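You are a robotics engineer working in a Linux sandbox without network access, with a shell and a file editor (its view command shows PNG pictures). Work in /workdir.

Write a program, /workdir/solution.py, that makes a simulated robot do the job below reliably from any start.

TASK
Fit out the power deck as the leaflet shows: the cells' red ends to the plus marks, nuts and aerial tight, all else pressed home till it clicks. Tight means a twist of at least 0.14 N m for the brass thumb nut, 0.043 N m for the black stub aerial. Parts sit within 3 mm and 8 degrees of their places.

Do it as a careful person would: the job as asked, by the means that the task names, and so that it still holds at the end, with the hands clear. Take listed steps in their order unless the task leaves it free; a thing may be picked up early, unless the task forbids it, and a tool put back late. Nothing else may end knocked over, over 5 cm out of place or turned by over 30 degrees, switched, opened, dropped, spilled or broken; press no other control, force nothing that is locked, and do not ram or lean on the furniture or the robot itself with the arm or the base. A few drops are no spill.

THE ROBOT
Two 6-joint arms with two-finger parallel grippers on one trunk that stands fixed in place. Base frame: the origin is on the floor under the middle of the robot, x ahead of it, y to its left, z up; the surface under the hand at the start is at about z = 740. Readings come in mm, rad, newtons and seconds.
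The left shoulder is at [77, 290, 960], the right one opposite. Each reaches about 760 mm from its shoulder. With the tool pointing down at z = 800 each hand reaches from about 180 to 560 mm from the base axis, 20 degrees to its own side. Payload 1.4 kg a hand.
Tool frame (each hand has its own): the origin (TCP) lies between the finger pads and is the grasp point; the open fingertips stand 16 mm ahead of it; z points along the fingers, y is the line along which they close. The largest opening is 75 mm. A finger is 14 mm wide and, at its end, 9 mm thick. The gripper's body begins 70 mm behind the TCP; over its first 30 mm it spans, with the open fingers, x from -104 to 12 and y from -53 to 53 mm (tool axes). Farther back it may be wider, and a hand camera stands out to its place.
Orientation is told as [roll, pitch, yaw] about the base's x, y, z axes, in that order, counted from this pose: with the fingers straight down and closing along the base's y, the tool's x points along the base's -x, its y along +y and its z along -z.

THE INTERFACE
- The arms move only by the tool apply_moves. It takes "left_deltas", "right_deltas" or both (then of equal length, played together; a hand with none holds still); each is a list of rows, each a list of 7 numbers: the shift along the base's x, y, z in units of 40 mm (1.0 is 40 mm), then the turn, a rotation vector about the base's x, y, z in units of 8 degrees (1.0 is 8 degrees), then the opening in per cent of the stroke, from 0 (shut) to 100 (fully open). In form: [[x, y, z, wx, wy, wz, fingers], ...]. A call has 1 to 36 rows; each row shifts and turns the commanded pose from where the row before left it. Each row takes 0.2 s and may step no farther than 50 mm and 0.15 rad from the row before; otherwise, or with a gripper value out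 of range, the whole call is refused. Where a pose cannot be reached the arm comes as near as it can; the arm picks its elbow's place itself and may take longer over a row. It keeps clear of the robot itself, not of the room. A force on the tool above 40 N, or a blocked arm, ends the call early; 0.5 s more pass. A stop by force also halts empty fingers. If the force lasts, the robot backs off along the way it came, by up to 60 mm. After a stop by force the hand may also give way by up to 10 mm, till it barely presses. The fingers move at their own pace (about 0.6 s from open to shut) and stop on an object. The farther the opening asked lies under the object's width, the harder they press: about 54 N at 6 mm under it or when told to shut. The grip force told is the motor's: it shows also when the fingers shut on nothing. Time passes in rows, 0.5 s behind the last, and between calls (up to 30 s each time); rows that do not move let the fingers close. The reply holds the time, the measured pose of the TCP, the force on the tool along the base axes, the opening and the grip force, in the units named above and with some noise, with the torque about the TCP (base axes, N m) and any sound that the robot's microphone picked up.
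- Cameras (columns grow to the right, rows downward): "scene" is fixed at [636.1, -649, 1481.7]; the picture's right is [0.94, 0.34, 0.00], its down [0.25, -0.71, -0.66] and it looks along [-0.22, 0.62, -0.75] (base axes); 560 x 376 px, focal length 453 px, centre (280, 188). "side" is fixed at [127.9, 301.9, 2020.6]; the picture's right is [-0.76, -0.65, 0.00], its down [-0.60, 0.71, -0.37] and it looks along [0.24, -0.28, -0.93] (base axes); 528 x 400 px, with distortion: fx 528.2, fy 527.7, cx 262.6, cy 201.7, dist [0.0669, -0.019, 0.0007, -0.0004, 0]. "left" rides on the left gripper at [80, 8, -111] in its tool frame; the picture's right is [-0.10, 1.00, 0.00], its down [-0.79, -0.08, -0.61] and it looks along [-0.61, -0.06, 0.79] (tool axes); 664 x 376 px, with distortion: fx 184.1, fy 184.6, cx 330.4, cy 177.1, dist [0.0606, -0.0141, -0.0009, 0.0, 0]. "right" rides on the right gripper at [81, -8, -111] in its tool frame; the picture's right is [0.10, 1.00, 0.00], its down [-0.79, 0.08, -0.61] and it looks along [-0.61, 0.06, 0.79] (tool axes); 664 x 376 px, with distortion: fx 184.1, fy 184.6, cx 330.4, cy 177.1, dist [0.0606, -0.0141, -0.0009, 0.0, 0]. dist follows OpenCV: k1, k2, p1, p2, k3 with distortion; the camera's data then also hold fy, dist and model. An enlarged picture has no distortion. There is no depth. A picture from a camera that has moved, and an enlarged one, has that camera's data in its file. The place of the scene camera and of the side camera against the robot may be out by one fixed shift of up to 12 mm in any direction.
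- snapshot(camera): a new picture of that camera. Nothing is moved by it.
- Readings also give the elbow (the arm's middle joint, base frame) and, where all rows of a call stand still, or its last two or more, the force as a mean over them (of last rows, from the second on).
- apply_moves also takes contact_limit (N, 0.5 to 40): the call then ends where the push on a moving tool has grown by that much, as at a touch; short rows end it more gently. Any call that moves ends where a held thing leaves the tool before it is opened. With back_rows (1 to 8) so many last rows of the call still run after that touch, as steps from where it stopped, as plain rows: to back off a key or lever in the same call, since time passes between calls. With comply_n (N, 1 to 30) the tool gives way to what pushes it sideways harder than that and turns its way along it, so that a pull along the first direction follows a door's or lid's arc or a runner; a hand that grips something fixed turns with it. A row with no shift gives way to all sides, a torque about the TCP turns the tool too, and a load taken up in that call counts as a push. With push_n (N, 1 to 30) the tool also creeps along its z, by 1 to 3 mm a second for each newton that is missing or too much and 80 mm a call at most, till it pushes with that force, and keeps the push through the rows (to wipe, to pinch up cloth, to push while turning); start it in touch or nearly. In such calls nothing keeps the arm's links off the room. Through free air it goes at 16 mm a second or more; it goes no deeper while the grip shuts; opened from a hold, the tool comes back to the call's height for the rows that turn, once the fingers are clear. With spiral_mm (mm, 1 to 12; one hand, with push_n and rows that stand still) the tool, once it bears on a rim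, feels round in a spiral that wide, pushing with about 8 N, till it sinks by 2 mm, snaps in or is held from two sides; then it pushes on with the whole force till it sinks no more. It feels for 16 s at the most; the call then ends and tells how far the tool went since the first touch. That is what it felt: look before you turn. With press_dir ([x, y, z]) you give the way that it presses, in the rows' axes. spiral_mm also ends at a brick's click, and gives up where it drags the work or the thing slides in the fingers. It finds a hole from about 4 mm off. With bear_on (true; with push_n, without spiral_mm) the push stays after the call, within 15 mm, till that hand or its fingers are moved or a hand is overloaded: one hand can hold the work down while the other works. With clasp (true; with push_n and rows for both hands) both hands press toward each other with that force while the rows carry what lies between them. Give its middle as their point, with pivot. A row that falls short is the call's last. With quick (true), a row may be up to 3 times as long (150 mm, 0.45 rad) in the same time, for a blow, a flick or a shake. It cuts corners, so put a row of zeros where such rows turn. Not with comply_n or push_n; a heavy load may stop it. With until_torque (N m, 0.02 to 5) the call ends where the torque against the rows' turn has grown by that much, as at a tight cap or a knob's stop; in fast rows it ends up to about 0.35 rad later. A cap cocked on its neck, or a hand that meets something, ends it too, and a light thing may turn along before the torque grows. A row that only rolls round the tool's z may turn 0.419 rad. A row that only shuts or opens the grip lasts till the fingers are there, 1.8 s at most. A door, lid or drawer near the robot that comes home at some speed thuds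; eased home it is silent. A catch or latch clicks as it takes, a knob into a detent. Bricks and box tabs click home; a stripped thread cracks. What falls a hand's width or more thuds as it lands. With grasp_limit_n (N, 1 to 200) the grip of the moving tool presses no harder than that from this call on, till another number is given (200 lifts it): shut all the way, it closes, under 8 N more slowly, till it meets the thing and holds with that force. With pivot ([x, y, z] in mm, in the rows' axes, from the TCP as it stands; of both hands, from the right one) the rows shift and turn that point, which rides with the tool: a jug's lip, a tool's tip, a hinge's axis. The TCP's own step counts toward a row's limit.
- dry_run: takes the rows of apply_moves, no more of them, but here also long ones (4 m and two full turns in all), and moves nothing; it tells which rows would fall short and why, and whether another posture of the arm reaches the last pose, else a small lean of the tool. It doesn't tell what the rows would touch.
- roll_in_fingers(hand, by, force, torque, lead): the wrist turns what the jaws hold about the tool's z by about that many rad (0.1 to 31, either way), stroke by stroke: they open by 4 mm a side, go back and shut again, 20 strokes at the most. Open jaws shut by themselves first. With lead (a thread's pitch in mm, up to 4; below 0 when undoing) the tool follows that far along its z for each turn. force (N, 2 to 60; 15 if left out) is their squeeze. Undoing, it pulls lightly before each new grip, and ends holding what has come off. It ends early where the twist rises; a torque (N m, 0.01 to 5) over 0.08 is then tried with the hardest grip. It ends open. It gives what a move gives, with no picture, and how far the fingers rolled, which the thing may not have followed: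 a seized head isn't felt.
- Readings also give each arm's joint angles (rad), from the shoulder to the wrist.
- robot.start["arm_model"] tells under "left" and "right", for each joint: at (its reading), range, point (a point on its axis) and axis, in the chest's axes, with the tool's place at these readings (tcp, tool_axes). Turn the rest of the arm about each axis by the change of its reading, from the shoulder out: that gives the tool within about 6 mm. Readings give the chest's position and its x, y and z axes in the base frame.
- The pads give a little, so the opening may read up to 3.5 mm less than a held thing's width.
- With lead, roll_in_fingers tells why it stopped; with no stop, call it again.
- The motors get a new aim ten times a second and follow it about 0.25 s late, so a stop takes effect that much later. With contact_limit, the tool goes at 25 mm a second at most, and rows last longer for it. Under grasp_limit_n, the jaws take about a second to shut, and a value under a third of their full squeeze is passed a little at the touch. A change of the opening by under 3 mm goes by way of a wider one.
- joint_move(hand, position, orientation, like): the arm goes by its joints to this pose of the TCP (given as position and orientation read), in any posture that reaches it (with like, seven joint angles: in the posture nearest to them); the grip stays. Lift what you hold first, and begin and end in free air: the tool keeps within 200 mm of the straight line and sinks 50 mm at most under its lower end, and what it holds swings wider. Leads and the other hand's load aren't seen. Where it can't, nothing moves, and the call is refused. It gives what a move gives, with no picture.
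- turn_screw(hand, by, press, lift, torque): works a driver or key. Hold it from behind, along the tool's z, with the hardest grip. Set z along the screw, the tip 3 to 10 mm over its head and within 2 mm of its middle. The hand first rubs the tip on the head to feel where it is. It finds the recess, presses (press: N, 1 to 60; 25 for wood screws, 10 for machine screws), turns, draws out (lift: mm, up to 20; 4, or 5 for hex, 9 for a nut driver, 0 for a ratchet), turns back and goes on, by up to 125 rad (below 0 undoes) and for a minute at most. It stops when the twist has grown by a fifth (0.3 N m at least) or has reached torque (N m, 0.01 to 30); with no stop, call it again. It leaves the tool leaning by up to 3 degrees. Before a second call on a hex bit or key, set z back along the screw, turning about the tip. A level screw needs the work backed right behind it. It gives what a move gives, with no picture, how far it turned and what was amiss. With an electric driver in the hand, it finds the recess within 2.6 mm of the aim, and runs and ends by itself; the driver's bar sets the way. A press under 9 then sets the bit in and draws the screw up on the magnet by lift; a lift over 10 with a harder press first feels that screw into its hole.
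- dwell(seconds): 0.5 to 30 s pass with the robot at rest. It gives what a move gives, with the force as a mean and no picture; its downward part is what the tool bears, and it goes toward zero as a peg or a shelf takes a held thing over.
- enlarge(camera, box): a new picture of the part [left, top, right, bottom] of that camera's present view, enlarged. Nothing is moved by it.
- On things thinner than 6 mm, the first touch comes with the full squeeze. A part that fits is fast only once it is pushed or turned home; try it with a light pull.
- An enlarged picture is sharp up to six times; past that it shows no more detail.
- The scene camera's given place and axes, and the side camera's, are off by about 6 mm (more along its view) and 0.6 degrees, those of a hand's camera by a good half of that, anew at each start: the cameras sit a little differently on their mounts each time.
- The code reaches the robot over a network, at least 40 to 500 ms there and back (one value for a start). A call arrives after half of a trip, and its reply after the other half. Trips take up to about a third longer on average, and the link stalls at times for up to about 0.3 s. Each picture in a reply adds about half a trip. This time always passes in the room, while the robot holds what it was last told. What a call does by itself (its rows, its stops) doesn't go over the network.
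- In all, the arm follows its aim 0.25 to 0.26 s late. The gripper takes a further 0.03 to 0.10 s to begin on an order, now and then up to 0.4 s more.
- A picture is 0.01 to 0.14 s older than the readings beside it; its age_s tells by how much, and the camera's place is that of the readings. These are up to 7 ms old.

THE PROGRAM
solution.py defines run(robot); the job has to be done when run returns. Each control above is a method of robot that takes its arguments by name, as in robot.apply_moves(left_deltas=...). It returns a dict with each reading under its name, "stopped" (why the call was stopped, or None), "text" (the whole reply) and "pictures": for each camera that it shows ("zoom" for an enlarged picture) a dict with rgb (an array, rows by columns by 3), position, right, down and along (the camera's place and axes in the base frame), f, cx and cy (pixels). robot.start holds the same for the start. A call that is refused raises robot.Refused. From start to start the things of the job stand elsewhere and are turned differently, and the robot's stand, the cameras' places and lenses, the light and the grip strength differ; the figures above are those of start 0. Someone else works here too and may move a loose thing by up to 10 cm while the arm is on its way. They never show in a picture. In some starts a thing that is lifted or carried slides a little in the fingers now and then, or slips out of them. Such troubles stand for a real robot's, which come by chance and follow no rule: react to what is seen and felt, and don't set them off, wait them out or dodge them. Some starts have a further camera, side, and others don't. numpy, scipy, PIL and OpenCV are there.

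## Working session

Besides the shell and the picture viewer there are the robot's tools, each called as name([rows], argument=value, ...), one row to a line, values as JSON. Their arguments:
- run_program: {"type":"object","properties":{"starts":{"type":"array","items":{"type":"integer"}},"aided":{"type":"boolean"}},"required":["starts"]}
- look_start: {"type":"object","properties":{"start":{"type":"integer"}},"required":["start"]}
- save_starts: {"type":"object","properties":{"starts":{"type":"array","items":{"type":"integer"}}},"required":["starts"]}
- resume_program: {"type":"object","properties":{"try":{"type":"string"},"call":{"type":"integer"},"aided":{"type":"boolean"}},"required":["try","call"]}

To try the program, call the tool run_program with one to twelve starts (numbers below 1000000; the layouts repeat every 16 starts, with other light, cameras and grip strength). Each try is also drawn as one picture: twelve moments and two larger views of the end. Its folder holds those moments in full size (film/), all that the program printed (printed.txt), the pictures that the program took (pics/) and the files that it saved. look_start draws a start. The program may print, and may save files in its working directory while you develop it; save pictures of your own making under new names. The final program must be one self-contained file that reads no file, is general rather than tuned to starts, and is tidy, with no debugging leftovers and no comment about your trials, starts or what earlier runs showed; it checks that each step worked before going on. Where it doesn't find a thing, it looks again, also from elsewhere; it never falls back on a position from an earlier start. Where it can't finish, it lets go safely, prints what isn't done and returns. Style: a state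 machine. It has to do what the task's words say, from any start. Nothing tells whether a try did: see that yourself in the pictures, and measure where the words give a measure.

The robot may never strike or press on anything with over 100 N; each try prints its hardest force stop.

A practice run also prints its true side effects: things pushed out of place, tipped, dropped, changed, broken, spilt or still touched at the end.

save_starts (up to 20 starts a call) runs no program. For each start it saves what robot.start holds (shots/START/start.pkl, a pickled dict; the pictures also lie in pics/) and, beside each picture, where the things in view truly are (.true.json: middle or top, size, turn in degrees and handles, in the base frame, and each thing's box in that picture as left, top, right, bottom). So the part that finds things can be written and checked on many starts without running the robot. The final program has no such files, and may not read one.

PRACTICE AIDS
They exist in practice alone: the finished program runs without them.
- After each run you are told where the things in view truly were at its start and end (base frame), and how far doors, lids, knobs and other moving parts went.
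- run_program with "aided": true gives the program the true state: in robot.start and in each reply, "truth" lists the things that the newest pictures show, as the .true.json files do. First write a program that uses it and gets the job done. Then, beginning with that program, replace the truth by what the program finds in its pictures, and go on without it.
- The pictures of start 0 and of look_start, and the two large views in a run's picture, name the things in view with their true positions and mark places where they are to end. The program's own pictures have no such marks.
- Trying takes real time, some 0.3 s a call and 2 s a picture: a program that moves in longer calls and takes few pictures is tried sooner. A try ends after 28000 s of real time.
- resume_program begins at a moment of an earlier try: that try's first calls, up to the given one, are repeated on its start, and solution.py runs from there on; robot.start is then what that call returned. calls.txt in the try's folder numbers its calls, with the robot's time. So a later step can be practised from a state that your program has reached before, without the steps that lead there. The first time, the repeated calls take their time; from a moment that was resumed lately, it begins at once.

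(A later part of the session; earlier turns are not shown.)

```bash
cd /workdir; cat src/d_vision.py src/e_kit.py
```

```text
# ---------------------------------------------------------------------------
# Vision: fitting shapes to the edges in a picture
# ---------------------------------------------------------------------------

class Picture:
    """An undistorted picture and its pinhole camera."""

    def __init__(self, data, balance=1.0):
        self.rgb = np.ascontiguousarray(data['rgb'] * balance, np.float32)
        self.f, self.centre = float(data['f']), np.array([data['cx'], data['cy']], float) - 0.5
        axes = Rotation.from_matrix(np.array([data['right'], data['down'], data['along']]).T).as_matrix()
        self.told = pose(data['position'], axes)
        self.size = np.array(self.rgb.shape[1::-1])
        self.soft = cv2.GaussianBlur(self.rgb, (0, 0), 0.7)

    def pixels(self, points):
        """Where points given in the camera's frame show."""
        return points[..., :2] / np.maximum(points[..., 2:], 1.0) * self.f + self.centre

    def rays(self, pixels):
        pixels = np.asarray(pixels, float)
        return np.concatenate([(pixels - self.centre) / self.f, np.ones(pixels.shape[:-1] + (1,))], -1)

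    def contains(self, pixels, border=0):
        return ((pixels >= border) & (pixels <= self.size - 1 - border)).all(-1)

    def covered(self, things):
        """A mask of the pixels that these (shape, pose, margin) cover."""
        mask = np.zeros(self.size[::-1], np.uint8)
        for shape, where, margin in things:
            for solid in shape.solids:
                seen = apply(where, solid.rings.reshape(-1, 3))
                if seen[:, 2].max() > 20:
                    hull = cv2.convexHull(np.clip(np.round(self.pixels(seen)), -2e4, 2e4).astype(np.int32))
                    cv2.fillConvexPoly(mask, hull, 1)
                    cv2.polylines(mask, [hull], True, 1, max(1, round(2 * (margin + solid.rounding) * self.f / seen[:, 2].max())))
        return mask > 0

    def sample(self, pixels):
        grid = np.ascontiguousarray(pixels, np.float32)
        return cv2.remap(self.soft, grid, None, cv2.INTER_LINEAR, borderMode=cv2.BORDER_REPLICATE)


class Outline:
    """The edge points of a shape that show in a picture; `blockers` are (shape, pose, margin) in the camera's frame."""

    def __init__(self, picture, shape, where, blockers=(), most=900, border=3):
        eye = inv(where)[:3, 3]
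        points, outward, weight, is_outline = shape.edges_from(eye)
        seen = apply(where, points)
        end_on = np.abs((shape.tangents * (points - eye)).sum(1)) > 0.97 * np.linalg.norm(points - eye, axis=1)
        index = np.flatnonzero((weight > 0) & ~end_on & (seen[:, 2] > 20) & picture.contains(picture.pixels(seen), border))
        if len(index) > 2 * most:
            index = index[np.linspace(0, len(index) - 1, 2 * most).astype(int)]
        index = index[~shape.hides(points[index], eye)]
        for other, place, margin in blockers:
            into = inv(place)
            index = index[~other.hides(apply(into, seen[index]), into[:3, 3], margin)]
        self.picture, self.index = picture, index
        self.points, self.outward, self.tangents = points[index], outward[index], shape.tangents[index]
        self.weight, self.is_outline = weight[index], is_outline[index]

    def __len__(self):
        return len(self.index)

    def project(self, where):
        """The points in the camera's frame, their pixels and the edges' outward normals in the picture."""
        seen = apply(where, self.points)
        pixels = self.picture.pixels(seen)
        along = self.picture.pixels(seen + 0.1 * self.tangents @ where[:3, :3].T) - pixels
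        normals = np.c_[along[:, 1], -along[:, 0]] / np.linalg.norm(along, axis=1, keepdims=True)
        across = self.picture.pixels(seen + 0.1 * self.outward @ where[:3, :3].T) - pixels
        return seen, pixels, normals * np.where((normals * across).sum(1) < 0, -1, 1)[:, None]


def edge_candidates(picture, pixels, normals, reach, keep=3):
    """The strongest colour steps across each edge point: their offsets in pixels and their strengths."""
    steps = np.arange(-reach - 2, reach + 3)
    line = pixels[:, None] + steps[:, None] * normals[:, None]
    along = np.c_[-normals[:, 1], normals[:, 0]][:, None]
    profile = sum(picture.sample(line + k * along) for k in (-2, 0, 2)) / 3
    slope = np.linalg.norm(profile[:, 2:] - profile[:, :-2], axis=2) / 2
    before, here, after = slope[:, :-2], slope[:, 1:-1], slope[:, 2:]
    peaks = np.where((here >= before) & (here > after), here, 0)
    best = np.argsort(-peaks, axis=1)[:, :keep]
    before, here, after, strength = (np.take_along_axis(a, best, 1) for a in (before, here, after, peaks))
    return best - reach + np.clip((after - before) / np.maximum(2 * (2 * here - before - after), 1e-6), -0.5, 0.5), strength


def edge_jacobian(picture, seen, normals, pivot):
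    """How the edge points move along their normals as the shape shifts and turns about `pivot`."""
    depth = seen[:, 2:]
    shift = picture.f / depth * np.c_[normals, -(normals * seen[:, :2]).sum(1, keepdims=True) / depth]
    return np.c_[shift, np.cross(seen - pivot, shift)]


def spread(axes, shift, turn):
    """Information matrix of a pose known to within `shift` mm and `turn` degrees along the given axes."""
    both = np.kron(np.eye(2), axes[:3, :3])
    return both @ np.diag(1 / np.r_[np.ones(3) * shift, np.ones(3) * turn * DEG] ** 2) @ both.T


class Fit:
    """A shape's pose in the camera's frame, drawn from `guess` to the picture's edges and held by a prior."""

    def __init__(self, picture, shape, guess, prior, information, blockers=(), reaches=(8, 4, 3), most=900):
        self.pose, self.score, self.count, self.evidence = guess, 0.0, 0, np.zeros((6, 6))
        for reach in reaches:
            self.outline = outline = Outline(picture, shape, self.pose, blockers, most)
            if len(outline) < 12:
                return
            _, pixels, normals = outline.project(self.pose)
            offsets, strength = edge_candidates(picture, pixels, normals, reach)
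            targets = (pixels * normals).sum(1, keepdims=True) + offsets
            sure = strength ** 2 / (strength ** 2 + 5.0 ** 2)
            sure *= np.sqrt(strength / np.maximum(strength.max(1, keepdims=True), 1e-6))
            for width in np.geomspace(reach * 0.6, max(0.9, reach * 0.2), 5):
                seen = apply(self.pose, outline.points)
                errors = targets - (picture.pixels(seen) * normals).sum(1, keepdims=True)
                belief = sure / (1 + (errors / width) ** 2) ** 2
                pick = belief.argmax(1)[:, None]
                error, belief = np.take_along_axis(errors, pick, 1)[:, 0], np.take_along_axis(belief, pick, 1)[:, 0]
                jacobian = edge_jacobian(picture, seen, normals, self.pose[:3, 3])
                noise = 0.6 ** 2 + (0.22 * picture.f / seen[:, 2]) ** 2
                weights = belief * outline.weight / noise
                # Glare and blur make a whole outline swell or shrink, which must not be taken for nearness.
                swell = weights * outline.is_outline
                weighted = jacobian.T * weights - np.outer(swell @ jacobian, swell) / (swell.sum() + 5 / noise.mean())
                self.evidence = weighted @ jacobian
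                pull = weighted @ error + information @ difference(self.pose, prior)
                self.pose = moved(self.pose, np.linalg.solve(self.evidence + information, pull))
        self.error, self.belief, self.count = error, belief, len(outline)
        matched = (np.abs(errors) < 1.5) & (strength > 3.0)
        self.score = float(np.average(matched.any(1), weights=outline.weight))

    def doubt(self, shift, turn):
        """The covariance of what the picture alone says, with so much added for errors common to all its edges."""
        lever = motion_at(-self.pose[:3, :3] @ self.outline.points.mean(0))
        common = lever @ np.linalg.inv(spread(np.eye(4), shift, turn)) @ lever.T
        return np.linalg.inv(self.evidence + spread(np.eye(4), 100, 60)) + common


def colour_bins(rgb):
    return np.clip(rgb, 0, 255).astype(int) // 8 @ [1024, 32, 1]


def colour_density(rgb, blur):
    counts = np.bincount(colour_bins(rgb).ravel(), minlength=32 ** 3).reshape(32, 32, 32)
    return ndimage.gaussian_filter(counts / counts.sum(), blur).ravel().astype(np.float32)


def appearances(colour, metal):
    """How likely a surface is to show in each colour, given shade, glare and the camera's cast."""
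    chance, n = np.random.default_rng(0), 40000
    shade = np.exp(chance.normal(-0.2, 0.65, (n, 1)) if metal else chance.normal(0, 0.42, (n, 1)))
    sheen = chance.exponential(np.where(chance.random((n, 1)) < (0.5 if metal else 0.2), 50, 4))
    return colour_density((np.array(colour) * shade + sheen) * chance.normal(1, 0.07, (n, 3)), 0.8)


APPEARANCES = np.array([appearances(colour, k in (BRASS, STEEL)) for k, colour in enumerate(PALETTE)])


class Cues:
    """Maps of a shrunken picture: where it shows an edge of each direction, and each colour of the kit."""

    DIRECTIONS = 12

    def __init__(self, picture, shrink, reach, blockers=()):
        self.picture, self.shrink, self.reach = picture, shrink, reach
        small = cv2.resize(picture.rgb, None, fx=1 / shrink, fy=1 / shrink, interpolation=cv2.INTER_AREA)
        free = cv2.resize(picture.covered(blockers).astype(np.uint8), small.shape[1::-1]) == 0
        self.common = colour_density(small[free], 1.0) * 0.5 + 1e-5
        colours = self.likeness(np.arange(len(PALETTE))[:, None, None], small)
        small = cv2.GaussianBlur(small, (0, 0), 0.7)
        gx, gy = (cv2.Sobel(small, cv2.CV_32F, *order, scale=1 / 8) for order in ((1, 0), (0, 1)))
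        xx, xy, yy = (gx * gx).sum(2), (gx * gy).sum(2), (gy * gy).sum(2)
        edges = []
        for angle in np.arange(self.DIRECTIONS) * math.pi / self.DIRECTIONS:
            c, s = math.cos(angle), math.sin(angle)
            across = np.maximum(c * c * xx + 2 * c * s * xy + s * s * yy, 0)
            edges.append((across / (xx + yy + 1e-3)) ** 4 * np.sqrt(across / (across + 12.0 ** 2)))
        maps = np.where(free, np.concatenate([edges, colours]), np.float32(0.12))
        maps = np.pad(maps, [(0, 0), *[(2 * reach + 1,) * 2] * 2], constant_values=0.12)
        self.windows = np.lib.stride_tricks.sliding_window_view(maps, (2 * reach + 1,) * 2, axis=(1, 2))

    def likeness(self, colours, rgb):
        """How much more these pixels look like the given colours of the kit than like the picture at large."""
        likely = APPEARANCES[colours, colour_bins(rgb)]
        return likely / (likely + self.common[colour_bins(rgb)])

    def gather(self, pixels, channels):
        spots = np.round((pixels + 0.5) / self.shrink - 0.5).astype(int) + self.reach + 1
        spots = np.clip(spots, 0, np.array(self.windows.shape[2:0:-1]) - 1)
        return self.windows[channels, spots[..., 1], spots[..., 0]]

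    def edge_match(self, pixels, normals):
        """For each shift within reach, the mean response at these edge points."""
        ways = np.round(np.arctan2(normals[..., 1], normals[..., 0]) / math.pi * self.DIRECTIONS).astype(int)
        return self.gather(pixels, ways % self.DIRECTIONS).mean(-3)

    def colour_match(self, pixels, colours):
        return self.gather(pixels, self.DIRECTIONS + colours).mean(-3)


def by_weight(weights, count):
    """Indices spread evenly over the weights."""
    return np.searchsorted(np.cumsum(weights), (np.arange(count) + 0.5) / count * weights.sum())


def swung(picture, where, shift):
    """The pose turned about the camera so that the picture's middle shifts by so many pixels."""
    a, b = unit(picture.rays(picture.size / 2)), unit(picture.rays(picture.size / 2 + shift))
    return pose(turn=rot(np.cross(a, b))) @ where


def search(picture, shape, guesses, radius, blockers=(), keep=3, shrink=2):
    """The best matches of a shape's edges within `radius` pixels of the guessed poses, best first."""
    cues, found = Cues(picture, shrink, int(radius / shrink)), []
    for guess in guesses:
        outline = Outline(picture, shape, guess, blockers, most=200)
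        if len(outline) < 12:
            continue
        _, pixels, normals = outline.project(guess)
        chosen = by_weight(outline.weight, 150)
        scores = cues.edge_match(pixels[chosen], normals[chosen])
        for _ in range(2):
            _, score, _, at = cv2.minMaxLoc(scores)
            found.append((score, swung(picture, guess, (np.array(at) - cues.reach) * shrink)))
            cv2.circle(scores, at, 4, 0, -1)
    found.sort(key=lambda item: -item[0])
    return [where for _, where in found[:keep]]


def locate(picture, shape, guess, covariance, blockers=(), good=0.75):
    """Fit a shape whose pose in the camera's frame is known to within a covariance, searching till the fit is good."""
    outline, information = Outline(picture, shape, guess, blockers, most=200), np.linalg.inv(covariance)
    doubt, chance, fits = 0.0, np.random.default_rng(0), []
    if len(outline) >= 12:
        seen, _, normals = outline.project(guess)
        jacobian = edge_jacobian(picture, seen, normals, guess[:3, 3])
        doubt = math.sqrt(np.percentile((jacobian @ covariance * jacobian).sum(1), 80))
    if doubt <= 3:
        return Fit(picture, shape, guess, guess, information, blockers, (8, 5, 3))
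    best, middle = None, outline.points.mean(0)
    for scale in (1.3, 0.7, 2.0, 0.7):
        about = best.pose if scale < 1 else guess
        starts = [about]
        for change in chance.multivariate_normal(np.zeros(6), scale ** 2 * covariance, 40 if doubt > 9 else 12):
            other = moved(about, change)
            starts.append(swung(picture, other, picture.pixels(apply(about, middle)) - picture.pixels(apply(other, middle))))
        starts = search(picture, shape, starts, min(2.7 * scale * doubt, 150), blockers, keep=4, shrink=3 if doubt > 9 else 2)
        fits += [Fit(picture, shape, start, guess, information, blockers, (14, 9, 6, 4, 3)) for start in starts or [guess]]
        best = max(fits, key=lambda fit: fit.score)
        if best.score > good:
            break
    return best


def white_balance(picture, shape, where):
    """Gains that take the camera's colour cast off the cream parts of a shape."""
    surface, solids = shape.surface_from(inv(where)[:3, 3], 400)
    pixels = picture.pixels(apply(where, surface))
    rgb = picture.sample(pixels[None])[0][picture.contains(pixels) & (shape.colours[solids] == CREAM)]
    rgb = rgb[(rgb.max(1) < 245) & (rgb.min(1) > 110)]
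    if len(rgb) < 15:
        return np.ones(3)
    gains = np.median(PALETTE[CREAM] / rgb * rgb.mean(1, keepdims=True), axis=0)
    return gains / gains.mean()


class Posture:
    """One way in which a shape can rest on the table, with templates to find it by."""

    def __init__(self, shape, rest, turns):
        self.shape, self.rest, self.turns, self.templates = shape, rest, np.asarray(turns), {}
        self.height = apply(rest, shape.corners)[:, 2].max()

    def seen_from(self, elevation):
        """Edge points, their tangents, surface points and their colours at each turn, for an eye toward +x."""
        if elevation not in self.templates:
            shape, rows, views = self.shape, [], {}
            for turn in self.turns:
                near = round(turn / 0.26)
                if near not in views:
                    eye = apply(inv(self.rest) @ pose(turn=rot_z(-0.26 * near) @ rot_y(-elevation)), [350, 0, 0])
                    points, _, weight, _ = shape.edges_from(eye)
                    edge = by_weight(weight, 250)
                    edge = edge[~shape.hides(points[edge], eye)]
                    edge = edge[by_weight(np.ones(len(edge)), 56)]
                    surface, solids = shape.surface_from(eye, 40)
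                    views[near] = points[edge], points[edge] + 0.1 * shape.tangents[edge], surface, shape.colours[solids]
                where = pose(turn=rot_z(turn)) @ self.rest
                rows.append([*(apply(where, points) for points in views[near][:3]), views[near][3]])
            self.templates[elevation] = [np.array(column) for column in zip(*rows)]
        return self.templates[elevation]

    def match(self, cues, camera, pixel):
        """The best score and pose of this posture round a pixel."""
        picture = cues.picture
        place = ground(picture, camera, pixel, TABLE_Z + self.height / 2) - [0, 0, self.height / 2]
        eye = unit(camera[:3, 3] - place)
        facing = rot_z(math.atan2(eye[1], eye[0]))
        *points, colours = self.seen_from(round(math.asin(eye[2]) / 0.17) * 0.17)
        edge, ahead, surface = (picture.pixels(apply(inv(camera) @ pose(place, facing), p)) for p in points)
        scores = cues.colour_match(surface, colours)
        if scores.max() < 0.3:
            return 0.0, None
        scores *= cues.edge_match(edge, (ahead - edge)[..., ::-1] * [1, -1])
        turn, row, column = np.unravel_index(scores.argmax(), scores.shape)
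        pixel = pixel + (np.array([column, row]) - cues.reach) * cues.shrink
        place = ground(picture, camera, pixel, TABLE_Z + self.height / 2) - [0, 0, self.height / 2]
        return float(scores.max()), pose(place, facing @ rot_z(self.turns[turn])) @ self.rest


def ground(picture, camera, pixels, z=TABLE_Z):
    """Where the rays through pixels come down to a height."""
    rays = picture.rays(pixels) @ camera[:3, :3].T
    return camera[:3, 3] + rays * (z - camera[2, 3]) / np.minimum(rays[..., 2:], -1e-3)


# ---------------------------------------------------------------------------
# The kit. Each part's frame has its origin under its middle and lies parallel
# to the deck's once the part is seated. The deck's origin is on its plate,
# with x toward the arming socket and y toward the board's side.
# ---------------------------------------------------------------------------

DECK_Z = TABLE_Z + 8


def deck_solids():
    faint = dict(rounding=0.4, trust=0.45)
    solids = [box(0, 0, 220, 100, -4, 0, CREAM, 0.4), box(0, 0, 256, 110, -8, -4, SLATE, **faint)]
    for s in (1, -1):
        solids += [box(0, s * 52.8, 24, 5.2, -4, 3.2, SLATE, **faint), box(s * 112.8, 0, 5.2, 16, -4, 3.2, SLATE, **faint),
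                   spot(s * 122, 0, 7, -3.5, STEEL, 0.3), patch(-23, s * 17, 9, 9, 0.05, RED),
                   box(-88, s * 39.7, 15.4, 15.4, 0, 23.6, CREAM, **faint), box(-66, s * 17, 56, 10, 0, 4.3, CREAM, **faint),
                   cylinder(-88, s * 39.7, 3.8, 21.6, 29.4, BRASS, 1.2, sides=12, crease=0)]
        for t in (1, -1):
            solids += [box(t * 103.8, s * 52.8, 14.5, 5.2, -4, 3.2, SLATE, **faint),
                       box(t * 112.8, s * 45.8, 5.2, 19.2, -4, 3.2, SLATE, **faint),
                       box(-66 + t * 35.05, s * 17, 3.3, 18, 0, 19.8, CREAM, **faint)]
            solids += [box(-66 + t * 24, s * 17 + u * 10.9, 5.8, 2.9, 0, 16, CREAM, **faint) for u in (1, -1)]
    solids += [cylinder(x, y, 8, 0, 8, CREAM, sides=16, **faint) for x, y in ((-6, 41), (46, 41), (98, 41), (46, 0))]
    for x in (-6, 98):
        solids += [cylinder(x, 0, 10, 0, 8, CREAM, sides=16, **faint), cylinder(x, 0, 4.8, 8, 16.5, STEEL, sides=12, **faint)]
    solids += [cylinder(x, -33, 3.8, -1, 5.7, BRASS, 1.0, sides=12, crease=0) for x in (20, 40)]
    return solids + socket(74, -33, 19.35, 12.35, 0, 7, YELLOW, 2.3, 1.0)


def board_solids():
    solids = [box(0, 0, 119.9, 57.9, 0, 1.7, GREEN), cylinder(52, 18, 7.7, 1.7, 10.5, SLATE, 0.4, sides=16)]
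    solids += [spot(x, -19, 6, 1.7, SLATE) for x in (-52, 52)]
    for x, y, width, depth in ((-44, 14, 15.7, 21.7), (-14, 14, 15.7, 21.7), (26, 14, 27.3, 17.3), (22, -17, 17.3, 15.3)):
        solids += socket(x, y, width, depth, 1.7, 8.75, BLACK, 2.3, 1.15)
    for x, colour in ((-26, RED), (-4, BLUE)):
        solids += socket(x, -16, 7.8, 20.8, 1.7, 8.7, colour, 2.8, 1.5)
    return solids


def nut_solids():
    return [cylinder(0, 0, 22.2, 9.3, 17.7, BRASS, 0.4, sides=32), cylinder(0, 0, 10.8, 0, 9.8, BRASS, 0.4),
            spot(0, 0, 5.8, 17.7, BLACK, 0.7)]


def cell_solids():
    lying = pose([0, 0, 9], rot_y(90 * DEG))
    return [s.placed(lying) for s in (cylinder(0, 0, 18, -32.4, 30.6, TEAL, 0.4, sides=32),
                                      cylinder(0, 0, 18.1, 19.4, 30.5, RED, sides=32, crease=1),
                                      cylinder(0, 0, 6, 29.6, 32.4, STEEL, sides=12, trust=0.3))]


def clamp_solids():
    return [box(0, 0, 16, 94, 0, 10.6, ORANGE, 0.7)]


def charger_solids():
    return [box(0, 0, 22, 12, 0, 7.4, BLACK), box(0, 0, 31.8, 21.9, 7.4, 8.8, GREEN),
            box(9.45, 0, 14.7, 13.9, 8.8, 16.1, STEEL, 0.6), box(-8, 0, 10, 10, 8.8, 15.5, SLATE, 1.5)]


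def driver_solids():
    return [box(0, 0, 10, 16, 0, 7.4, BLACK), box(0, 0, 16, 21.9, 7.4, 8.8, PURPLE),
            box(0, 0, 13.9, 13.9, 8.8, 9.6, STEEL, trust=0.4),
            *[box(i * 3.2, 0, 1.1, 13.9, 9.3, 19.9, STEEL, trust=0.6) for i in range(-2, 3)]]


def relay_solids():
    return [box(0, 0, 12, 10, 0, 7.5, BLACK), box(0, 0, 17.8, 15.8, 7.2, 25, BLACK, 0.9)]


def fuse_solids(colour):
    return [box(0, 0, 5.4, 18.9, 7.1, 19.5, colour, 0.6), *[box(0, y, 0.8, 5, 0, 7.4, STEEL) for y in (-4.75, 4.75)]]


def receiver_solids():
    return [box(0, 0, 36, 22, 0, 15.1, GREY, 1.6), cylinder(9, 0, 5.8, 14, 20.1, BRASS, 0.7, sides=16),
            patch(-8, 0, 16, 14, 15.15, WHITE)]


def link_solids():
    around, rings = np.arange(8) * math.pi / 4, []
    for a, z in [(0, 20), *[(a, 26.8) for a in np.linspace(0, math.pi, 7)], (math.pi, 20)]:
        radius = 4.55 + 1.8 * np.cos(around)
        rings.append(np.c_[radius * math.cos(a), 1.8 * np.sin(around), z + radius * math.sin(a)])
    return [box(0, 0, 14, 7, 0, 7.5, YELLOW), box(0, 0, 18.9, 11.9, 7.2, 20.8, YELLOW, 1.0),
            *[Solid(a, b, RED, smooth=True, trust=0.4, crease=0) for a, b in zip(rings, rings[1:])]]


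def aerial_solids():
    return [cylinder(0, 0, 14.4, 0, 8.5, BRASS, 0.3, crease=0.6), cylinder(0, 0, 13.8, 8.5, 22.8, BLACK, crease=0),
            cylinder(0, 0, 13.8, 22.8, 31.3, BLACK, top=5.3, crease=0),
            cylinder(0, 0, 5.6, 30.3, 62.6, BLACK, 0.6, top=4.65, sides=12, crease=0)]


def stand_solids():
    return [box(0, 0, 124, 63.5, 0, 8, GREY), *[patch(x, 0, 2, 15, 8, BLACK) for x in (20, 48)],
            *[box(x, y, 6, 3, 8, 12, GREY, trust=0.4) for x in (-50, -6) for y in (-27.8, -8.1, 8.1, 27.8)]]


def rest_solids():
    return [box(x, 0, 8, 64, 0, 10, WOOD) for x in (-36, 36)]


def finger_solids(gap, sections, rounding=0.0):
    """Both fingers in the tool's frame, from sections (z, front x, back x, inner y, outer y)."""
    solids = []
    for s in (1, -1):
        rings = [[(x, s * (gap / 2 + y), z) for x, y in ((back, inner), (front, inner), (front, outer), (back, outer))]
                 for z, front, back, inner, outer in sections]
        solids += [Solid(a, b, SLATE, rounding, crease=0) for a, b in zip(rings, rings[1:])]
    return solids


def fingertips(gap):
    """The ends of the fingers, exactly as they show."""
    shape = Shape(finger_solids(gap, [(15.1, 6.1, -4.45, 0.8, 2.27), (-4, 6.15, -22.3, 1.0, 5.63)], 0.85), 0.35)
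    shape.trust *= shape.points[:, 2] > -2.5
    return shape


@functools.lru_cache(None)
def hand_in_view(gap):
    """What of the gripper is in its own camera's way."""
    sections = (16, 7, -5.3, 0, 3.1), (-13, 7.2, -31, 0.2, 8), (-48, 8.3, -61.2, 2, 21), (-64, 9, -102, 2, 23)
    return Shape(finger_solids(gap, sections) + [box(-46, 0, 116, 110, -105, -64, SLATE), box(-44, 0, 70, 80, -210, -100, SLATE)], 50)


@functools.lru_cache(None)
def gripper(gap):
    """The room taken by the fingers, the gripper's body, the wrist and the camera on its rod."""
    sections = (16, 7, -7, 0, 9), (-13, 7.5, -31, 0.2, 9.5), (-48, 10, -63, 2, 23), (-62, 12, -104, 2, 26)
    camera = box(0, 0, 28, 46, -28, 1, SLATE).placed(pose([80, 0, -111], rot_y(-37.5 * DEG)))
    return Shape(finger_solids(gap, sections) + [box(-46, 0, 122, 114, -105, -62, SLATE), box(-44, 0, 76, 86, -210, -100, SLATE),
                                                 box(35, 0, 100, 34, -150, -124, SLATE), camera], 50)


class Kind:
    """A kind of thing: its shape, how it lies about, where the fingers can pinch it and how it goes in.

    `fold` is how often a turn about z brings it back to itself (0: always). A pinch is the axis along which the
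    fingers close, and the middle and size of the box that they close on. Above `floor` a seated part is free to grip.
    It meets its guides `entry` mm above its seat. A part on a thread is tight at a twist of `tight` N m.
    """

    def __init__(self, name, solids, fold, pinches=(), floor=0.0, entry=7.0, tight=0.0, lying=None, raised=0.0):
        self.name, self.shape, self.fold, self.floor, self.entry, self.tight = name, Shape(solids, 0.8), fold, floor, entry, tight
        self.pinches = [(axis, np.array(middle, float), np.array(size, float)) for axis, middle, size in pinches]
        low, high = self.shape.corners.min(0), self.shape.corners.max(0)
        self.middle, self.radius, self.top = (low + high) / 2, norm(high - low) / 2, high[2]
        self.bounds = box(*self.middle[:2], *(high - low)[:2], low[2], high[2], GREY)
        self.symmetries = [pose(turn=rot_z(k * 2 * math.pi / (fold or 24))) for k in range(fold or 24)]
        self.usual = self.posture(np.eye(3) if lying is None else lying, raised)
        self.at_rest = self.posture(np.eye(3)) if raised else self.usual

    def lowest(self, where):
        return min(apply(where, solid.rings)[..., 2].min() - solid.rounding for solid in self.shape.solids)

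    def posture(self, turn, raised=0.0):
        rest = pose(-turn @ self.middle, turn)
        rest[2, 3] += raised - self.lowest(rest)
        fold = self.fold if abs(turn[2, 2]) > 0.99 else 1
        count = math.ceil(max(24, 1.25 * self.radius) / fold) if fold else 1
        return Posture(self.shape, rest, np.arange(count) * 2 * math.pi / count / (fold or 1))

    def postures(self):
        """The ways in which the part can come to rest on the table, the proper one first."""
        points = [solid.rings.reshape(-1, 3) for solid in self.shape.solids]
        centre = np.average([p.mean(0) for p in points], axis=0, weights=[spatial.ConvexHull(p).volume for p in points])
        faces = spatial.ConvexHull(self.shape.corners - centre).equations
        faces = faces[np.argsort(-faces[:, 3])]
        stable = ((faces[:, :3] * -faces[:, 3:]) @ faces[:, :3].T + faces[:, 3] < 1e-3).all(1) & (faces[:, 3] > 2.2 * faces[0, 3])
        found = [self.at_rest]
        for up in -faces[stable & (self is not CELL), :3]:
            up = up if self.fold else np.array([norm(up[:2]), 0, up[2]])
            if all(other.rest[2, :3] @ turn[:3, :3] @ up < math.cos(12 * DEG) for other in found for turn in self.symmetries):
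                found.append(self.posture(rot_y(-math.acos(np.clip(up[2], -1, 1))) @ rot_z(-math.atan2(up[1], up[0]))))
        return found


X, Y = 0, 1
ON_SIDE = rot_y(90 * DEG)
DECK = Kind('deck', deck_solids(), 1)
STAND = Kind('stand', stand_solids(), 1)
STAND_BASE = Shape(stand_solids()[:1])
REST = Kind('board rest', rest_solids(), 2)
BOARD = Kind('board', board_solids(), 1, [(Y, (22, -1, 5.2), (17, 47.3, 7)), (X, (-29, 14, 5.2), (45.7, 21, 7))], 1.7, 8.5, raised=10)
NUT = Kind('thumb nut', nut_solids(), 0, [(Y, (0, 0, 13.5), (5, 22.2, 8.4))], 10.3, 6.8, tight=0.14)
CELL = Kind('cell', cell_solids(), 1, [(Y, (0, 0, 9), (16, 18, 9))], 2, 15.5)
CLAMP = Kind('clamp', clamp_solids(), 2, [(X, (0, 0, 5.3), (16, 16, 10))], 0.5, 5.8)
CHARGER = Kind('charger', charger_solids(), 1, [(Y, (7, 0, 12.4), (10, 13.9, 7)), (X, (1.9, 0, 12.2), (29.8, 9, 6.4))], 8.8)
DRIVER = Kind('driver', driver_solids(), 2, [(axis, (0, 0, 14.6), (13.9, 13.9, 10.5)) for axis in (X, Y)], 8.8)
RELAY = Kind('relay', relay_solids(), 2, [(axis, (0, 0, 16), (17.8, 15.8, 17)) for axis in (X, Y)], 8)
FUSES = RED_FUSE, BLUE_FUSE = [Kind(name, fuse_solids(colour), 2, [(Y, (0, 0, 13.3), (5.4, 18.9, 12.4))], 4, lying=ON_SIDE)
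                               for name, colour in (('red fuse', RED), ('blue fuse', BLUE))]
RECEIVER = Kind('receiver', receiver_solids(), 1, [(Y, (0, 0, 7.5), (16, 22, 12)), (X, (0, 0, 7.5), (36, 16, 12))], 2, 5.7)
LINK = Kind('arming link', link_solids(), 2, [(axis, (0, 0, 14), (18.9, 11.9, 12)) for axis in (Y, X)], 7.5)
AERIAL = Kind('aerial', aerial_solids(), 0, [(Y, (0, 0, 15), (4, 13.8, 14))], 8.5, 5, tight=0.043)

# The leaflet, step by step: what goes where on the deck
ON_BOARD = np.array([46, 19, 9.7])
LEAFLET = [[(BOARD, (46, 19, 8))],
           [(NUT, (-6, 0, 9.7)), (NUT, (98, 0, 9.7))],
           [(CELL, (-66, 17, 4.3)), (CELL, (-66, -17, 4.3))],
           [(CLAMP, (-88, 0, 23.6))],
           [(CHARGER, ON_BOARD + (26, 14, 0)), (DRIVER, ON_BOARD + (-44, 14, 0)), (DRIVER, ON_BOARD + (-14, 14, 0))],
           [(BLUE_FUSE, ON_BOARD + (-4, -16, 0)), (RED_FUSE, ON_BOARD + (-26, -16, 0)), (RELAY, ON_BOARD + (22, -17, 0))],
           [(RECEIVER, (30, -33, 0))],
           [(LINK, (74, -33, 0)), (AERIAL, (39, -33, 15.1))]]

# Upright faces of the jig and of the clamp that a fuse's blades can be pushed against: x points out of each
WALLS = [pose(place, rot_z(facing * DEG)) for s in (1, -1) for place, facing in (
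    *[((x, s * 55.4, -1.2), s * 90) for x in (-106, 0, 106)],
    *[((s * 115.4, y, -1.2), 90 - s * 90) for y in (-45.8, 45.8)],
    *[((-88 + s * 8, y, 29.6), 90 - s * 90) for y in (-30, 0, 30)])]
KINDS = list(dict.fromkeys(kind for step in LEAFLET for kind, _ in step))
```

```bash
cd /workdir; cat src/f_arm.py src/g_find.py
```

```text
# ---------------------------------------------------------------------------
# The arms. The motors' readings are some degrees off, so each arm learns its
# own errors from its pictures of the deck; all other code uses true poses.
# ---------------------------------------------------------------------------

class ArmModel:
    """Where the tool and its camera truly are at given joint readings."""

    FOOT, OFFSET, SAG, PLAY, MOUNT = slice(0, 6), slice(6, 12), slice(12, 16), slice(16, 22), slice(22, 28)
    SPREAD = np.r_[25, 25, 12, 1 * DEG, 1 * DEG, 3 * DEG, [2 * DEG] * 6, [1.5 * DEG] * 4,
                   [0.08 * DEG] * 6, 3, 3, 6, [0.35 * DEG] * 3]

    def __init__(self, kinematics, told_mount):
        self.kinematics, self.told_mount = kinematics, told_mount
        self.errors = np.zeros(len(self.SPREAD))
        self.covariance = np.diag(self.SPREAD ** 2)
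        self.sightings = []

    @property
    def foot(self):
        at = pose(self.kinematics.points[0])
        return at @ twist(self.errors[self.FOOT]) @ inv(at)

    @property
    def mount(self):
        """The camera's pose in the tool's frame."""
        return self.told_mount @ twist(self.errors[self.MOUNT])

    def loads(self, q):
        """About what torque the arm's own weight puts on joints 2 to 5."""
        tool, points, axes = self.kinematics.frames(q)
        weights = np.array([1, 1, 0.6, 1]) / 1000
        middles = np.array([(points[1] + points[2]) / 2, (points[2] + points[3]) / 2, points[4], apply(tool, [0, 0, -100])])
        return np.array([axes[j] @ np.cross(weights[j - 1:] @ (middles[j - 1:] - points[j]), [0, 0, -1]) for j in range(1, 5)])

    def bend(self, q, sense):
        return self.errors[self.OFFSET] + self.errors[self.PLAY] * sense + np.r_[0, self.errors[self.SAG] * self.loads(q), 0]

    def tool(self, q, sense):
        return self.foot @ self.kinematics.forward(q + self.bend(q, sense))

    def joints(self, tool, sense):
        """The readings at which the tool is truly at this pose; None if it is out of reach."""
        true = self.kinematics.inverse(inv(self.foot) @ tool)
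        return None if true is None else true - self.bend(true - self.bend(true, sense), sense)

    def margin(self, tool):
        """How far the nearest joint is from its end at this pose; negative if out of reach or too near the trunk."""
        tool = inv(self.foot) @ tool
        true = self.kinematics.inverse(tool)
        if true is None:
            return -1.0
        x, y, z = apply(tool, gripper(20).corners).T
        foot = np.abs(self.kinematics.foot)
        if ((x < foot[0] + 105) & (z < 885) & (np.abs(y) < 420)).any() or np.hypot(x - foot[0], np.abs(y) - foot[1]).min() < 70:
            return -1.0
        return self.kinematics.margin(true - self.errors[self.OFFSET])

    def predict(self, q, sense, where):
        """A thing's pose in the camera's frame and its derivative by the errors; q is None for the tool's own fingers."""
        slopes = np.zeros((6, len(self.SPREAD)))
        if q is None:
            seen = inv(self.mount) @ where
        else:
            tool, points, axes = self.kinematics.frames(q + self.bend(q, sense))
            camera = self.foot @ tool @ self.mount
            seen, points, axes = inv(camera) @ where, apply(self.foot, points), axes @ self.foot[:3, :3].T
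            joints = np.vstack([np.cross(axes, where[:3, 3] - points).T, axes.T])
            slopes[:, self.FOOT] = motion_at(where[:3, 3] - points[0])
            slopes[:, self.OFFSET], slopes[:, self.PLAY] = joints, joints * sense
            slopes[:, self.SAG] = joints[:, 1:5] * self.loads(q)
            slopes = np.kron(np.eye(2), camera[:3, :3].T) @ slopes
        slopes[:, self.MOUNT] = motion_at(seen[:3, 3])
        return seen, -slopes

    def learn(self, q, sense, where, seen, covariance):
        """Take in that a thing at `where` showed at `seen`, and solve for the errors again."""
        self.sightings.append((q, sense, where, seen, np.linalg.inv(covariance)))
        for width in (1e4, 100, 15) if len(self.sightings) < 12 else (15,):
            information, pull = np.diag(self.SPREAD ** -2), -self.errors / self.SPREAD ** 2
            for q, sense, where, seen, weight in self.sightings:
                expected, slopes = self.predict(q, sense, where)
                miss = difference(expected, seen)
                weighted = slopes.T @ weight / (1 + miss @ weight @ miss / width)
                information, pull = information + weighted @ slopes, pull + weighted @ miss
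            self.covariance = np.linalg.inv(information)
            self.errors = self.errors + self.covariance @ pull


class Blocked(Exception):
    """An arm did not get where it was sent."""


class Dropped(Exception):
    """A hand lost what it held."""


class Hand:
    """One arm with its gripper and camera.

    `aim` is the commanded pose, `sense` the side of its play that each joint lies on, and `drift` what the last
    picture showed of an error that the model does not explain.
    """

    STROKE = 75.0
    STIFFNESS = 1.5    # newtons for each mm that the commanded pose lies beyond a touch
    WRIST_STIFFNESS = 5.5
    GIVE = 0.16        # mm for each newton that the arm bends unseen by its motors

    def __init__(self, robot, side):
        self.robot, self.side = robot, side
        self.kinematics = Kinematics(robot.start, side)
        self.lens = robot.start['pictures'][side]
        self.q, self.sense, self.drift = np.array(robot.start[side + '_joint angles'])[JOINTS], np.zeros(6), np.zeros(3)
        self.opening, self.balance, self.held, self.clicks = self.STROKE, np.ones(3), None, 0
        self.note(robot.start)
        self.aim = self.reading
        self.model = ArmModel(self.kinematics, inv(self.reading) @ Picture(self.lens).told)

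    def note(self, reply, corners=()):
        """Take in a reply; `corners` are joint readings that the arm has passed on its way."""
        self.gap, self.torque = reply[self.side + '_finger_gap'], np.array(reply[self.side + '_wrist_torque'])
        self.force = np.array(reply.get(self.side + '_mean force', reply[self.side + '_contact_force']))
        self.reading = tool_pose(reply[self.side + '_position'], reply[self.side + '_orientation'])
        self.clicks += any(sound in reply.get('heard', '') for sound in ('snap', 'click'))
        self.reply = reply  # dev
        now = self.kinematics.inverse(self.reading)
        for q in (*corners, np.array(reply[self.side + '_joint angles'])[JOINTS] if now is None else now):
            self.q, self.sense = q, np.clip(self.sense + (q - self.q) / (0.1 * DEG), -1, 1)

    @property
    def tool(self):
        return shifted(self.model.tool(self.q, self.sense), self.drift)

    @property
    def camera(self):
        return self.tool @ self.model.mount

    @property
    def lag(self):
        """The shift and turn by which the commanded pose lies beyond the tool."""
        return (difference(self.reading, self.aim).reshape(2, 3) @ self.model.foot[:3, :3].T).ravel()

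    @property
    def wrist_lag(self):
        """How far the last joint stays behind a clockwise turn."""
        return self.kinematics.axes[5, 2] * (self.q[5] - self.kinematics.inverse(self.aim)[5])

    @property
    def calibrated(self):
        return len(self.model.sightings) > 4

    @property
    def home(self):
        """A pose out of the way of the work and of the other arm."""
        side = np.sign(self.kinematics.foot[1])
        return self.model.foot @ pose(self.kinematics.foot + [165, side * 130, 1000], rot_z(side * 0.5) @ TOOL_DOWN)

    def play(self, steps, corners=(), **options):
        """Send steps of the commanded pose, in mm and rad along the axes of the readings."""
        percent = float(np.clip(100 * self.opening / self.STROKE, 0, 100))
        for first in range(0, len(steps), 36):
            batch = steps[first:first + 36]
            rows = [[*(step[:3] / 40).tolist(), *(step[3:] / (8 * DEG)).tolist(), percent] for step in batch]
            reply = self.robot.apply_moves(**{self.side + '_deltas': rows}, **options)
            self.note(reply, [q for row, q in corners if first <= row < first + 36])
            self.aim, why = functools.reduce(moved, batch, self.aim), reply['stopped'] or ''
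            if why or 'heard' in reply: log('   said', why[:90], reply.get('heard', ''))  # dev
            if why and 'shut on nothing' not in why:
                self.aim = self.reading
                if 'left the tool' not in why:
                    raise Blocked(why)
            if self.held and self.gap < self.held.width - 5 or 'left the tool' in why:
                raise Dropped('a part slipped out of the fingers')

    def joints(self, tool):
        q = self.model.joints(shifted(tool, -self.drift), self.sense)
        if q is None:
            raise Blocked('a pose is out of reach')
        return q

    def follow(self, joints, corners=(), **options):
        """Play a path given as joint readings, from where the arm is."""
        poses, steps = [self.aim] + [self.kinematics.forward(q) for q in joints], []
        for step in (difference(a, b) for a, b in zip(poses, poses[1:])):
            parts = math.ceil(max(norm(step[:3]) / 49, norm(step[3:]) / 0.148, 0.1))
            steps += [step / parts] * parts
        self.play(steps, corners, **options)

    def line(self, target, pace=10.0, **options):
        """Move straight to a pose, by about `pace` mm a row, easing in and out."""
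        start = moved(self.tool, self.lag)
        way, bend = difference(start, target), np.abs(self.joints(target) - self.joints(start))[:4].max()
        rows = math.ceil(1.2 * max(norm(way[:3]), 100 * norm(way[3:]), 220 * bend, 0.1) / pace)
        self.follow([self.joints(moved(start, way * share)) for share in eased(rows)], **options)

    def path(self, targets):
        """Joint readings, row by row, that lead through these poses and ease in and out at each; and the corners."""
        path, corners = [self.q], []
        for target in targets:
            start, end = path[-1], self.joints(target)
            rows = math.ceil(1.5 * max(self.kinematics.length(start, end), np.abs(end - start)[:3].max() / 0.16)) + 1
            corners.append((len(path) - 1, start))
            path += [start + (end - start) * share for share in eased(rows)]
        return path[1:], corners

    def swing(self, *targets):
        """Move through free air, by the joints."""
        self.drift = np.zeros(3)
        self.follow(*self.path(targets))
        lag, miss = difference(self.aim, self.reading), difference(self.tool, targets[-1])
        if norm(miss[:3]) > 15 or norm(miss[3:]) > 5 * DEG:
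            raise Blocked('the arm fell short')
        self.aim = moved(self.aim, 0.2 * lag)

    def shift(self, by, **options):
        """Shift the commanded pose, whatever the arm has done so far."""
        self.line(shifted(moved(self.tool, self.lag), by), **options)

    def settle(self, target, within=0.5):
        """Move straight to a pose, and make up for what the joints' friction leaves undone."""
        self.line(target)
        for _ in range(2):
            miss = difference(self.tool, target)[:3]
            if norm(miss[:2]) < within and abs(miss[2]) < 2:
                break
            self.shift(0.5 * miss)

    def advance(self, target, way=DOWN, step=3.0):
        """Go along a line to a pose in short steps, or till the tool meets something. Tells whether it met something."""
        for _ in range(40):
            before = self.tool
            miss = difference(before, target)[:3]
            ahead = miss @ way
            if ahead < 0.6:
                break
            stride = min(step, ahead)
            self.shift(way * stride + 0.4 * (miss - ahead * way))
            if self.lag[:3] @ way > 2.6 and difference(before, self.tool)[:3] @ way < 0.5 * stride + 0.1:
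                return True
        return False

    def bear(self, force, **options):
        """Lean straight down, on what the tool touches, with so many newtons."""
        self.shift(DOWN * (force / self.STIFFNESS + self.lag[2]), **options)

    def stir(self, radius):
        """Bear down lightly and go round in a spiral, out and back, so that what is held finds its hole."""
        shares = np.linspace(0, 1, 36)
        reach, angles = radius * np.minimum(shares / 0.7, (1 - shares) / 0.3), 7 * radius * shares
        start = shifted(moved(self.tool, self.lag), DOWN * (2.5 + self.lag[2]))
        self.follow([self.joints(shifted(start, [r * math.cos(a), r * math.sin(a), 0])) for r, a in zip(reach, angles)])

    def press(self, most):
        """Push down ever harder, up to so many newtons or till something clicks. Tells whether it clicked."""
        clicks = self.clicks
        for _ in range(24):
            if self.clicks > clicks or self.force[2] > most:
                break
            self.shift(DOWN * 2.2)
            log('    push', self.tool[2, 3] - DECK_Z, self.force, self.lag[:3], self.gap)  # dev
        return self.clicks > clicks

    def grip(self, opening, squeeze=200):
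        self.opening = opening
        self.play([np.zeros(6)], grasp_limit_n=squeeze)

    def look(self, point, width):
        """An enlarged picture from this hand's camera, centred on a point and about so many mm wide there."""
        lens = self.lens
        matrix = np.array([[lens['f'], 0, lens['cx']], [0, lens.get('fy', lens['f']), lens['cy']], [0, 0, 1]])
        seen = apply(inv(self.camera), [point])
        middle = cv2.projectPoints(seen, np.zeros(3), np.zeros(3), matrix, np.array(lens.get('dist', [0.0] * 5)))[0].ravel()
        size = np.array(lens['rgb'].shape[1::-1])
        half = size / np.clip(size[0] / lens['f'] * norm(seen) / width, 1.2, 6) / 2
        middle = np.clip(middle, half, size - half)
        reply = self.robot.enlarge(camera=self.side, box=[*(middle - half).tolist(), *(middle + half).tolist()])
        return Picture(reply['pictures']['zoom'], self.balance)

    def blockers(self):
        """What of the hand itself is in its camera's way."""
        return [(hand_in_view(round(self.gap)), inv(self.model.mount), 1.0)]

    def bulk(self):
        """The shape of the hand with what it holds, in the tool's frame."""
        shape = gripper(round(max(self.gap, self.opening)))
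        return Shape(shape.solids + [self.held.kind.bounds.placed(self.held.pose)], 50) if self.held else shape

    def sight(self, picture, shape, where, blockers=(), on_tool=False):
        """Match a shape whose true pose is known, and learn the arm's errors from it. Tells whether it matched."""
        q, common = (None, ([0.15, 0.3, 1.0], 0.5)) if on_tool else (self.q, (0.25, 0.08))
        guess, slopes = self.model.predict(q, self.sense, where)
        covariance = slopes @ self.model.covariance @ slopes.T + np.linalg.inv(spread(guess, 0.7, 0.2))
        fit = locate(picture, shape, guess, covariance, blockers, good=0.7)
        log('sight', self, fit, guess)  # dev
        if fit.score < (0.55 if apart(guess, fit.pose) < 4 else 0.68) or fit.count < (60 if on_tool else 150):
            return False
        drift = np.diag([0.0 if on_tool else 0.6 ** 2] * 3 + [0] * 3)
        doubt = fit.doubt(*common) + drift
        self.model.learn(q, self.sense, where, fit.pose, doubt)
        miss = difference(self.model.predict(q, self.sense, where)[0], fit.pose)
        self.drift = -self.camera[:3, :3] @ (drift @ np.linalg.solve(doubt, miss))[:3]
        return True


# ---------------------------------------------------------------------------
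# Finding things
# ---------------------------------------------------------------------------

SURE = 0.55
ON_TABLE = np.linalg.inv(spread(np.eye(4), [4, 4, 3], [2.5, 2.5, 8]))


class Thing:
    """Something on the bench: its pose, the covariance of that, and how well it matched when last seen."""

    def __init__(self, kind, where, covariance=ON_TABLE, quality=1.0):
        self.kind, self.pose, self.covariance, self.quality = kind, where, covariance, quality
        self.examined = False

    @property
    def middle(self):
        return apply(self.pose, self.kind.middle)

    def near(self, other, margin=0.0):
        return norm(other.middle - self.middle) < other.kind.radius + self.kind.radius + margin

    def settled(self):
        """The thing set level, if it is all but level in one of its postures."""
        up = self.pose[2, :3]
        rest = max((posture.rest[2, :3] for posture in self.kind.postures), key=lambda other: other @ up)
        if rest @ up < math.cos(6 * DEG) and self.kind is not CELL:
            return self
        turn = rot(np.cross(rest, up))
        turn = self.pose[:3, :3] @ (turn @ rot(np.cross(rest, turn.T @ up)))
        return Thing(self.kind, pose(self.middle - turn @ self.kind.middle, turn), self.covariance, self.quality)

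    def flipped(self):
        """The thing turned end for end where it lies."""
        return Thing(self.kind, turned_about(self.middle, rot_z(math.pi)) @ self.pose, self.covariance, self.quality)

    def blocker(self, camera, margin=0.5):
        return self.kind.shape, inv(camera) @ self.pose, margin


class Load(Thing):
    """A part between the fingers, with its pose in the tool's frame."""

    def __init__(self, kind, where, width):
        super().__init__(kind, where)
        self.width = width

    @property
    def tilt(self):
        """The angle between the fingers and the way in which the part goes in."""
        return math.acos(np.clip(-self.pose[2, 2], -1, 1))


class Match:
    """A thing fitted to a view near where it was thought to be; with `search`, anywhere that its covariance allows."""

    def __init__(self, view, thing, blockers=(), search=False):
        shape, picture, axes = thing.kind.shape, view.picture, np.kron(np.eye(2), view.camera[:3, :3])
        blockers = view.blockers + list(blockers)
        guess, covariance = inv(view.camera) @ thing.pose, axes.T @ thing.covariance @ axes
        information = np.linalg.inv(covariance)
        self.fit = fit = (locate(picture, shape, guess, covariance, blockers) if search else
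                          Fit(picture, shape, guess, guess, information, blockers, (8, 5, 3), 300))
        self.thing = Thing(thing.kind, view.camera @ fit.pose, thing.covariance, 0.0)
        self.agreement = self.likeness = 0.0
        if fit.count < 30:
            return
        self.thing.covariance = axes @ np.linalg.inv(np.linalg.inv(fit.doubt(0.4, 0.5)) + information) @ axes.T
        surface, solids = shape.surface_from(inv(fit.pose)[:3, 3], 150)
        pixels, shown = picture.pixels(apply(fit.pose, surface)), view.at(view.free, apply(self.thing.pose, surface))
        colours = view.cues.likeness(shape.colours[solids], picture.sample(pixels[None])[0])
        self.agreement = fit.score ** 1.5 * min(1, 0.2 + colours[shown].sum() / max(shown.sum(), 1))
        self.inside, self.around = view.masks(shape, fit.pose)
        if len(self.around):
            solid = min(1.0, 1.35 - view.bare.flat[self.inside].mean())
            self.likeness = self.agreement * picture.contains(pixels, 14).mean() * shown.mean() ** 0.5 * solid

    def rate(self, explained):
        """The quality of the match: a thing also has to end where its shape does."""
        if self.likeness:
            self.thing.quality = self.likeness * min(1.0, explained.flat[self.around].mean() + 0.05) ** 2
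        return self.thing.quality


class View:
    """A picture of the bench from a known place, with masks of what is free to see and of the bare table."""

    def __init__(self, picture, camera, deck, blockers):
        self.picture, self.camera, self.blockers = picture, camera, blockers
        self.cues = Cues(picture, 2, 16, blockers)
        self.free = ~picture.covered(blockers)
        red, green, blue = np.moveaxis(cv2.medianBlur(picture.rgb.clip(0, 255).astype(np.uint8), 7).astype(np.float32), 2, 0)
        light = red + green + blue + 1
        warmth, plain = (red - blue) / light, np.abs(green / light - 0.33) < 0.04
        table_or_mat = plain & (((warmth > 0.08) & (warmth < 0.28)) | ((warmth < -0.13) & (warmth > -0.28)))
        light /= np.median(light[table_or_mat]) if table_or_mat.mean() > 0.02 else 350
        pixels = np.mgrid[:picture.size[1], :picture.size[0]][::-1].transpose(1, 2, 0)
        in_front = apply(inv(deck), ground(picture, camera, pixels))[..., 1] < 220
        bare = (table_or_mat & (light > 0.45)) | (plain & (np.abs(warmth) < 0.13) & (light > 1.05) & in_front)
        _, labels, sizes, _ = cv2.connectedComponentsWithStats(bare.astype(np.uint8), connectivity=4)
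        self.bare = bare & (sizes[labels, cv2.CC_STAT_AREA] > 2500)
        self.explained = self.bare | ~self.free

    def at(self, mask, points, border=0):
        """A mask's values where these points show; false outside the picture."""
        pixels = np.round(self.picture.pixels(apply(inv(self.camera), points))).astype(int)
        x, y = np.moveaxis(np.clip(pixels, 0, self.picture.size - 1), -1, 0)
        return self.picture.contains(pixels, border) & mask[y, x]

    def masks(self, shape, where):
        """The pixels of a shape and those of a narrow band round it, as flat indices."""
        inside = self.picture.covered([(shape, where, 0)]).astype(np.uint8)
        inner, outer = (cv2.dilate(inside, np.ones((2 * round(mm * self.picture.f / where[2, 3]) + 1,) * 2)) for mm in (2, 5))
        return np.flatnonzero(inside), np.flatnonzero(outer > inner)

    def explain(self, thing):
        self.explained |= self.picture.covered([thing.blocker(self.camera, 2.5)])

    def candidates(self, postures):
        """Rough matches of (kind, posture) pairs wherever the picture shows something not yet explained."""
        picture, found = self.picture, []
        step = self.cues.shrink * (2 * self.cues.reach + 1)
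        busy = cv2.blur((~self.explained).astype(np.float32), (step + 10, step + 10))
        for pixel in np.mgrid[step // 2:picture.size[0]:step, step // 3:picture.size[1]:step].reshape(2, -1).T:
            if busy[pixel[1], pixel[0]] < 0.01 or norm(ground(picture, self.camera, pixel) - self.camera[:3, 3]) > 800:
                continue
            for kind, posture in postures:
                score, where = posture.match(self.cues, self.camera, pixel)
                if score > 0.13:
                    found.append(Thing(kind, where, ON_TABLE, score))
        kept = []
        for thing in sorted(found, key=lambda thing: -thing.quality):
            rivals = [other for other in kept if norm(other.middle - thing.middle) < 0.8 * other.kind.radius]
            if not any(other.kind is thing.kind or other.quality > 3.5 * thing.quality for other in rivals):
                _, around = self.masks(thing.kind.shape, inv(self.camera) @ thing.pose)
                if len(around) and self.explained.flat[around].mean() > (0.1 if thing.quality > 0.35 else 0.45):
                    kept.append(thing)
        return kept

    def find(self, postures):
        """The things that the picture shows, each pixel going to the best match."""
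        matches, found = [Match(self, thing) for thing in self.candidates(postures)], []
        taken = np.zeros(self.free.size, bool)
        while matches:
            best = max(matches, key=lambda match: match.rate(self.explained))
            if best.thing.quality < 0.3:
                break
            found.append(best.thing)
            if best.thing.quality > 0.5:
                self.explain(best.thing)
            taken[best.inside] |= best.thing.kind is not STAND
            matches = [m for m in matches if m is not best and m.likeness and taken[m.inside].mean() < 0.4]
        return found
```

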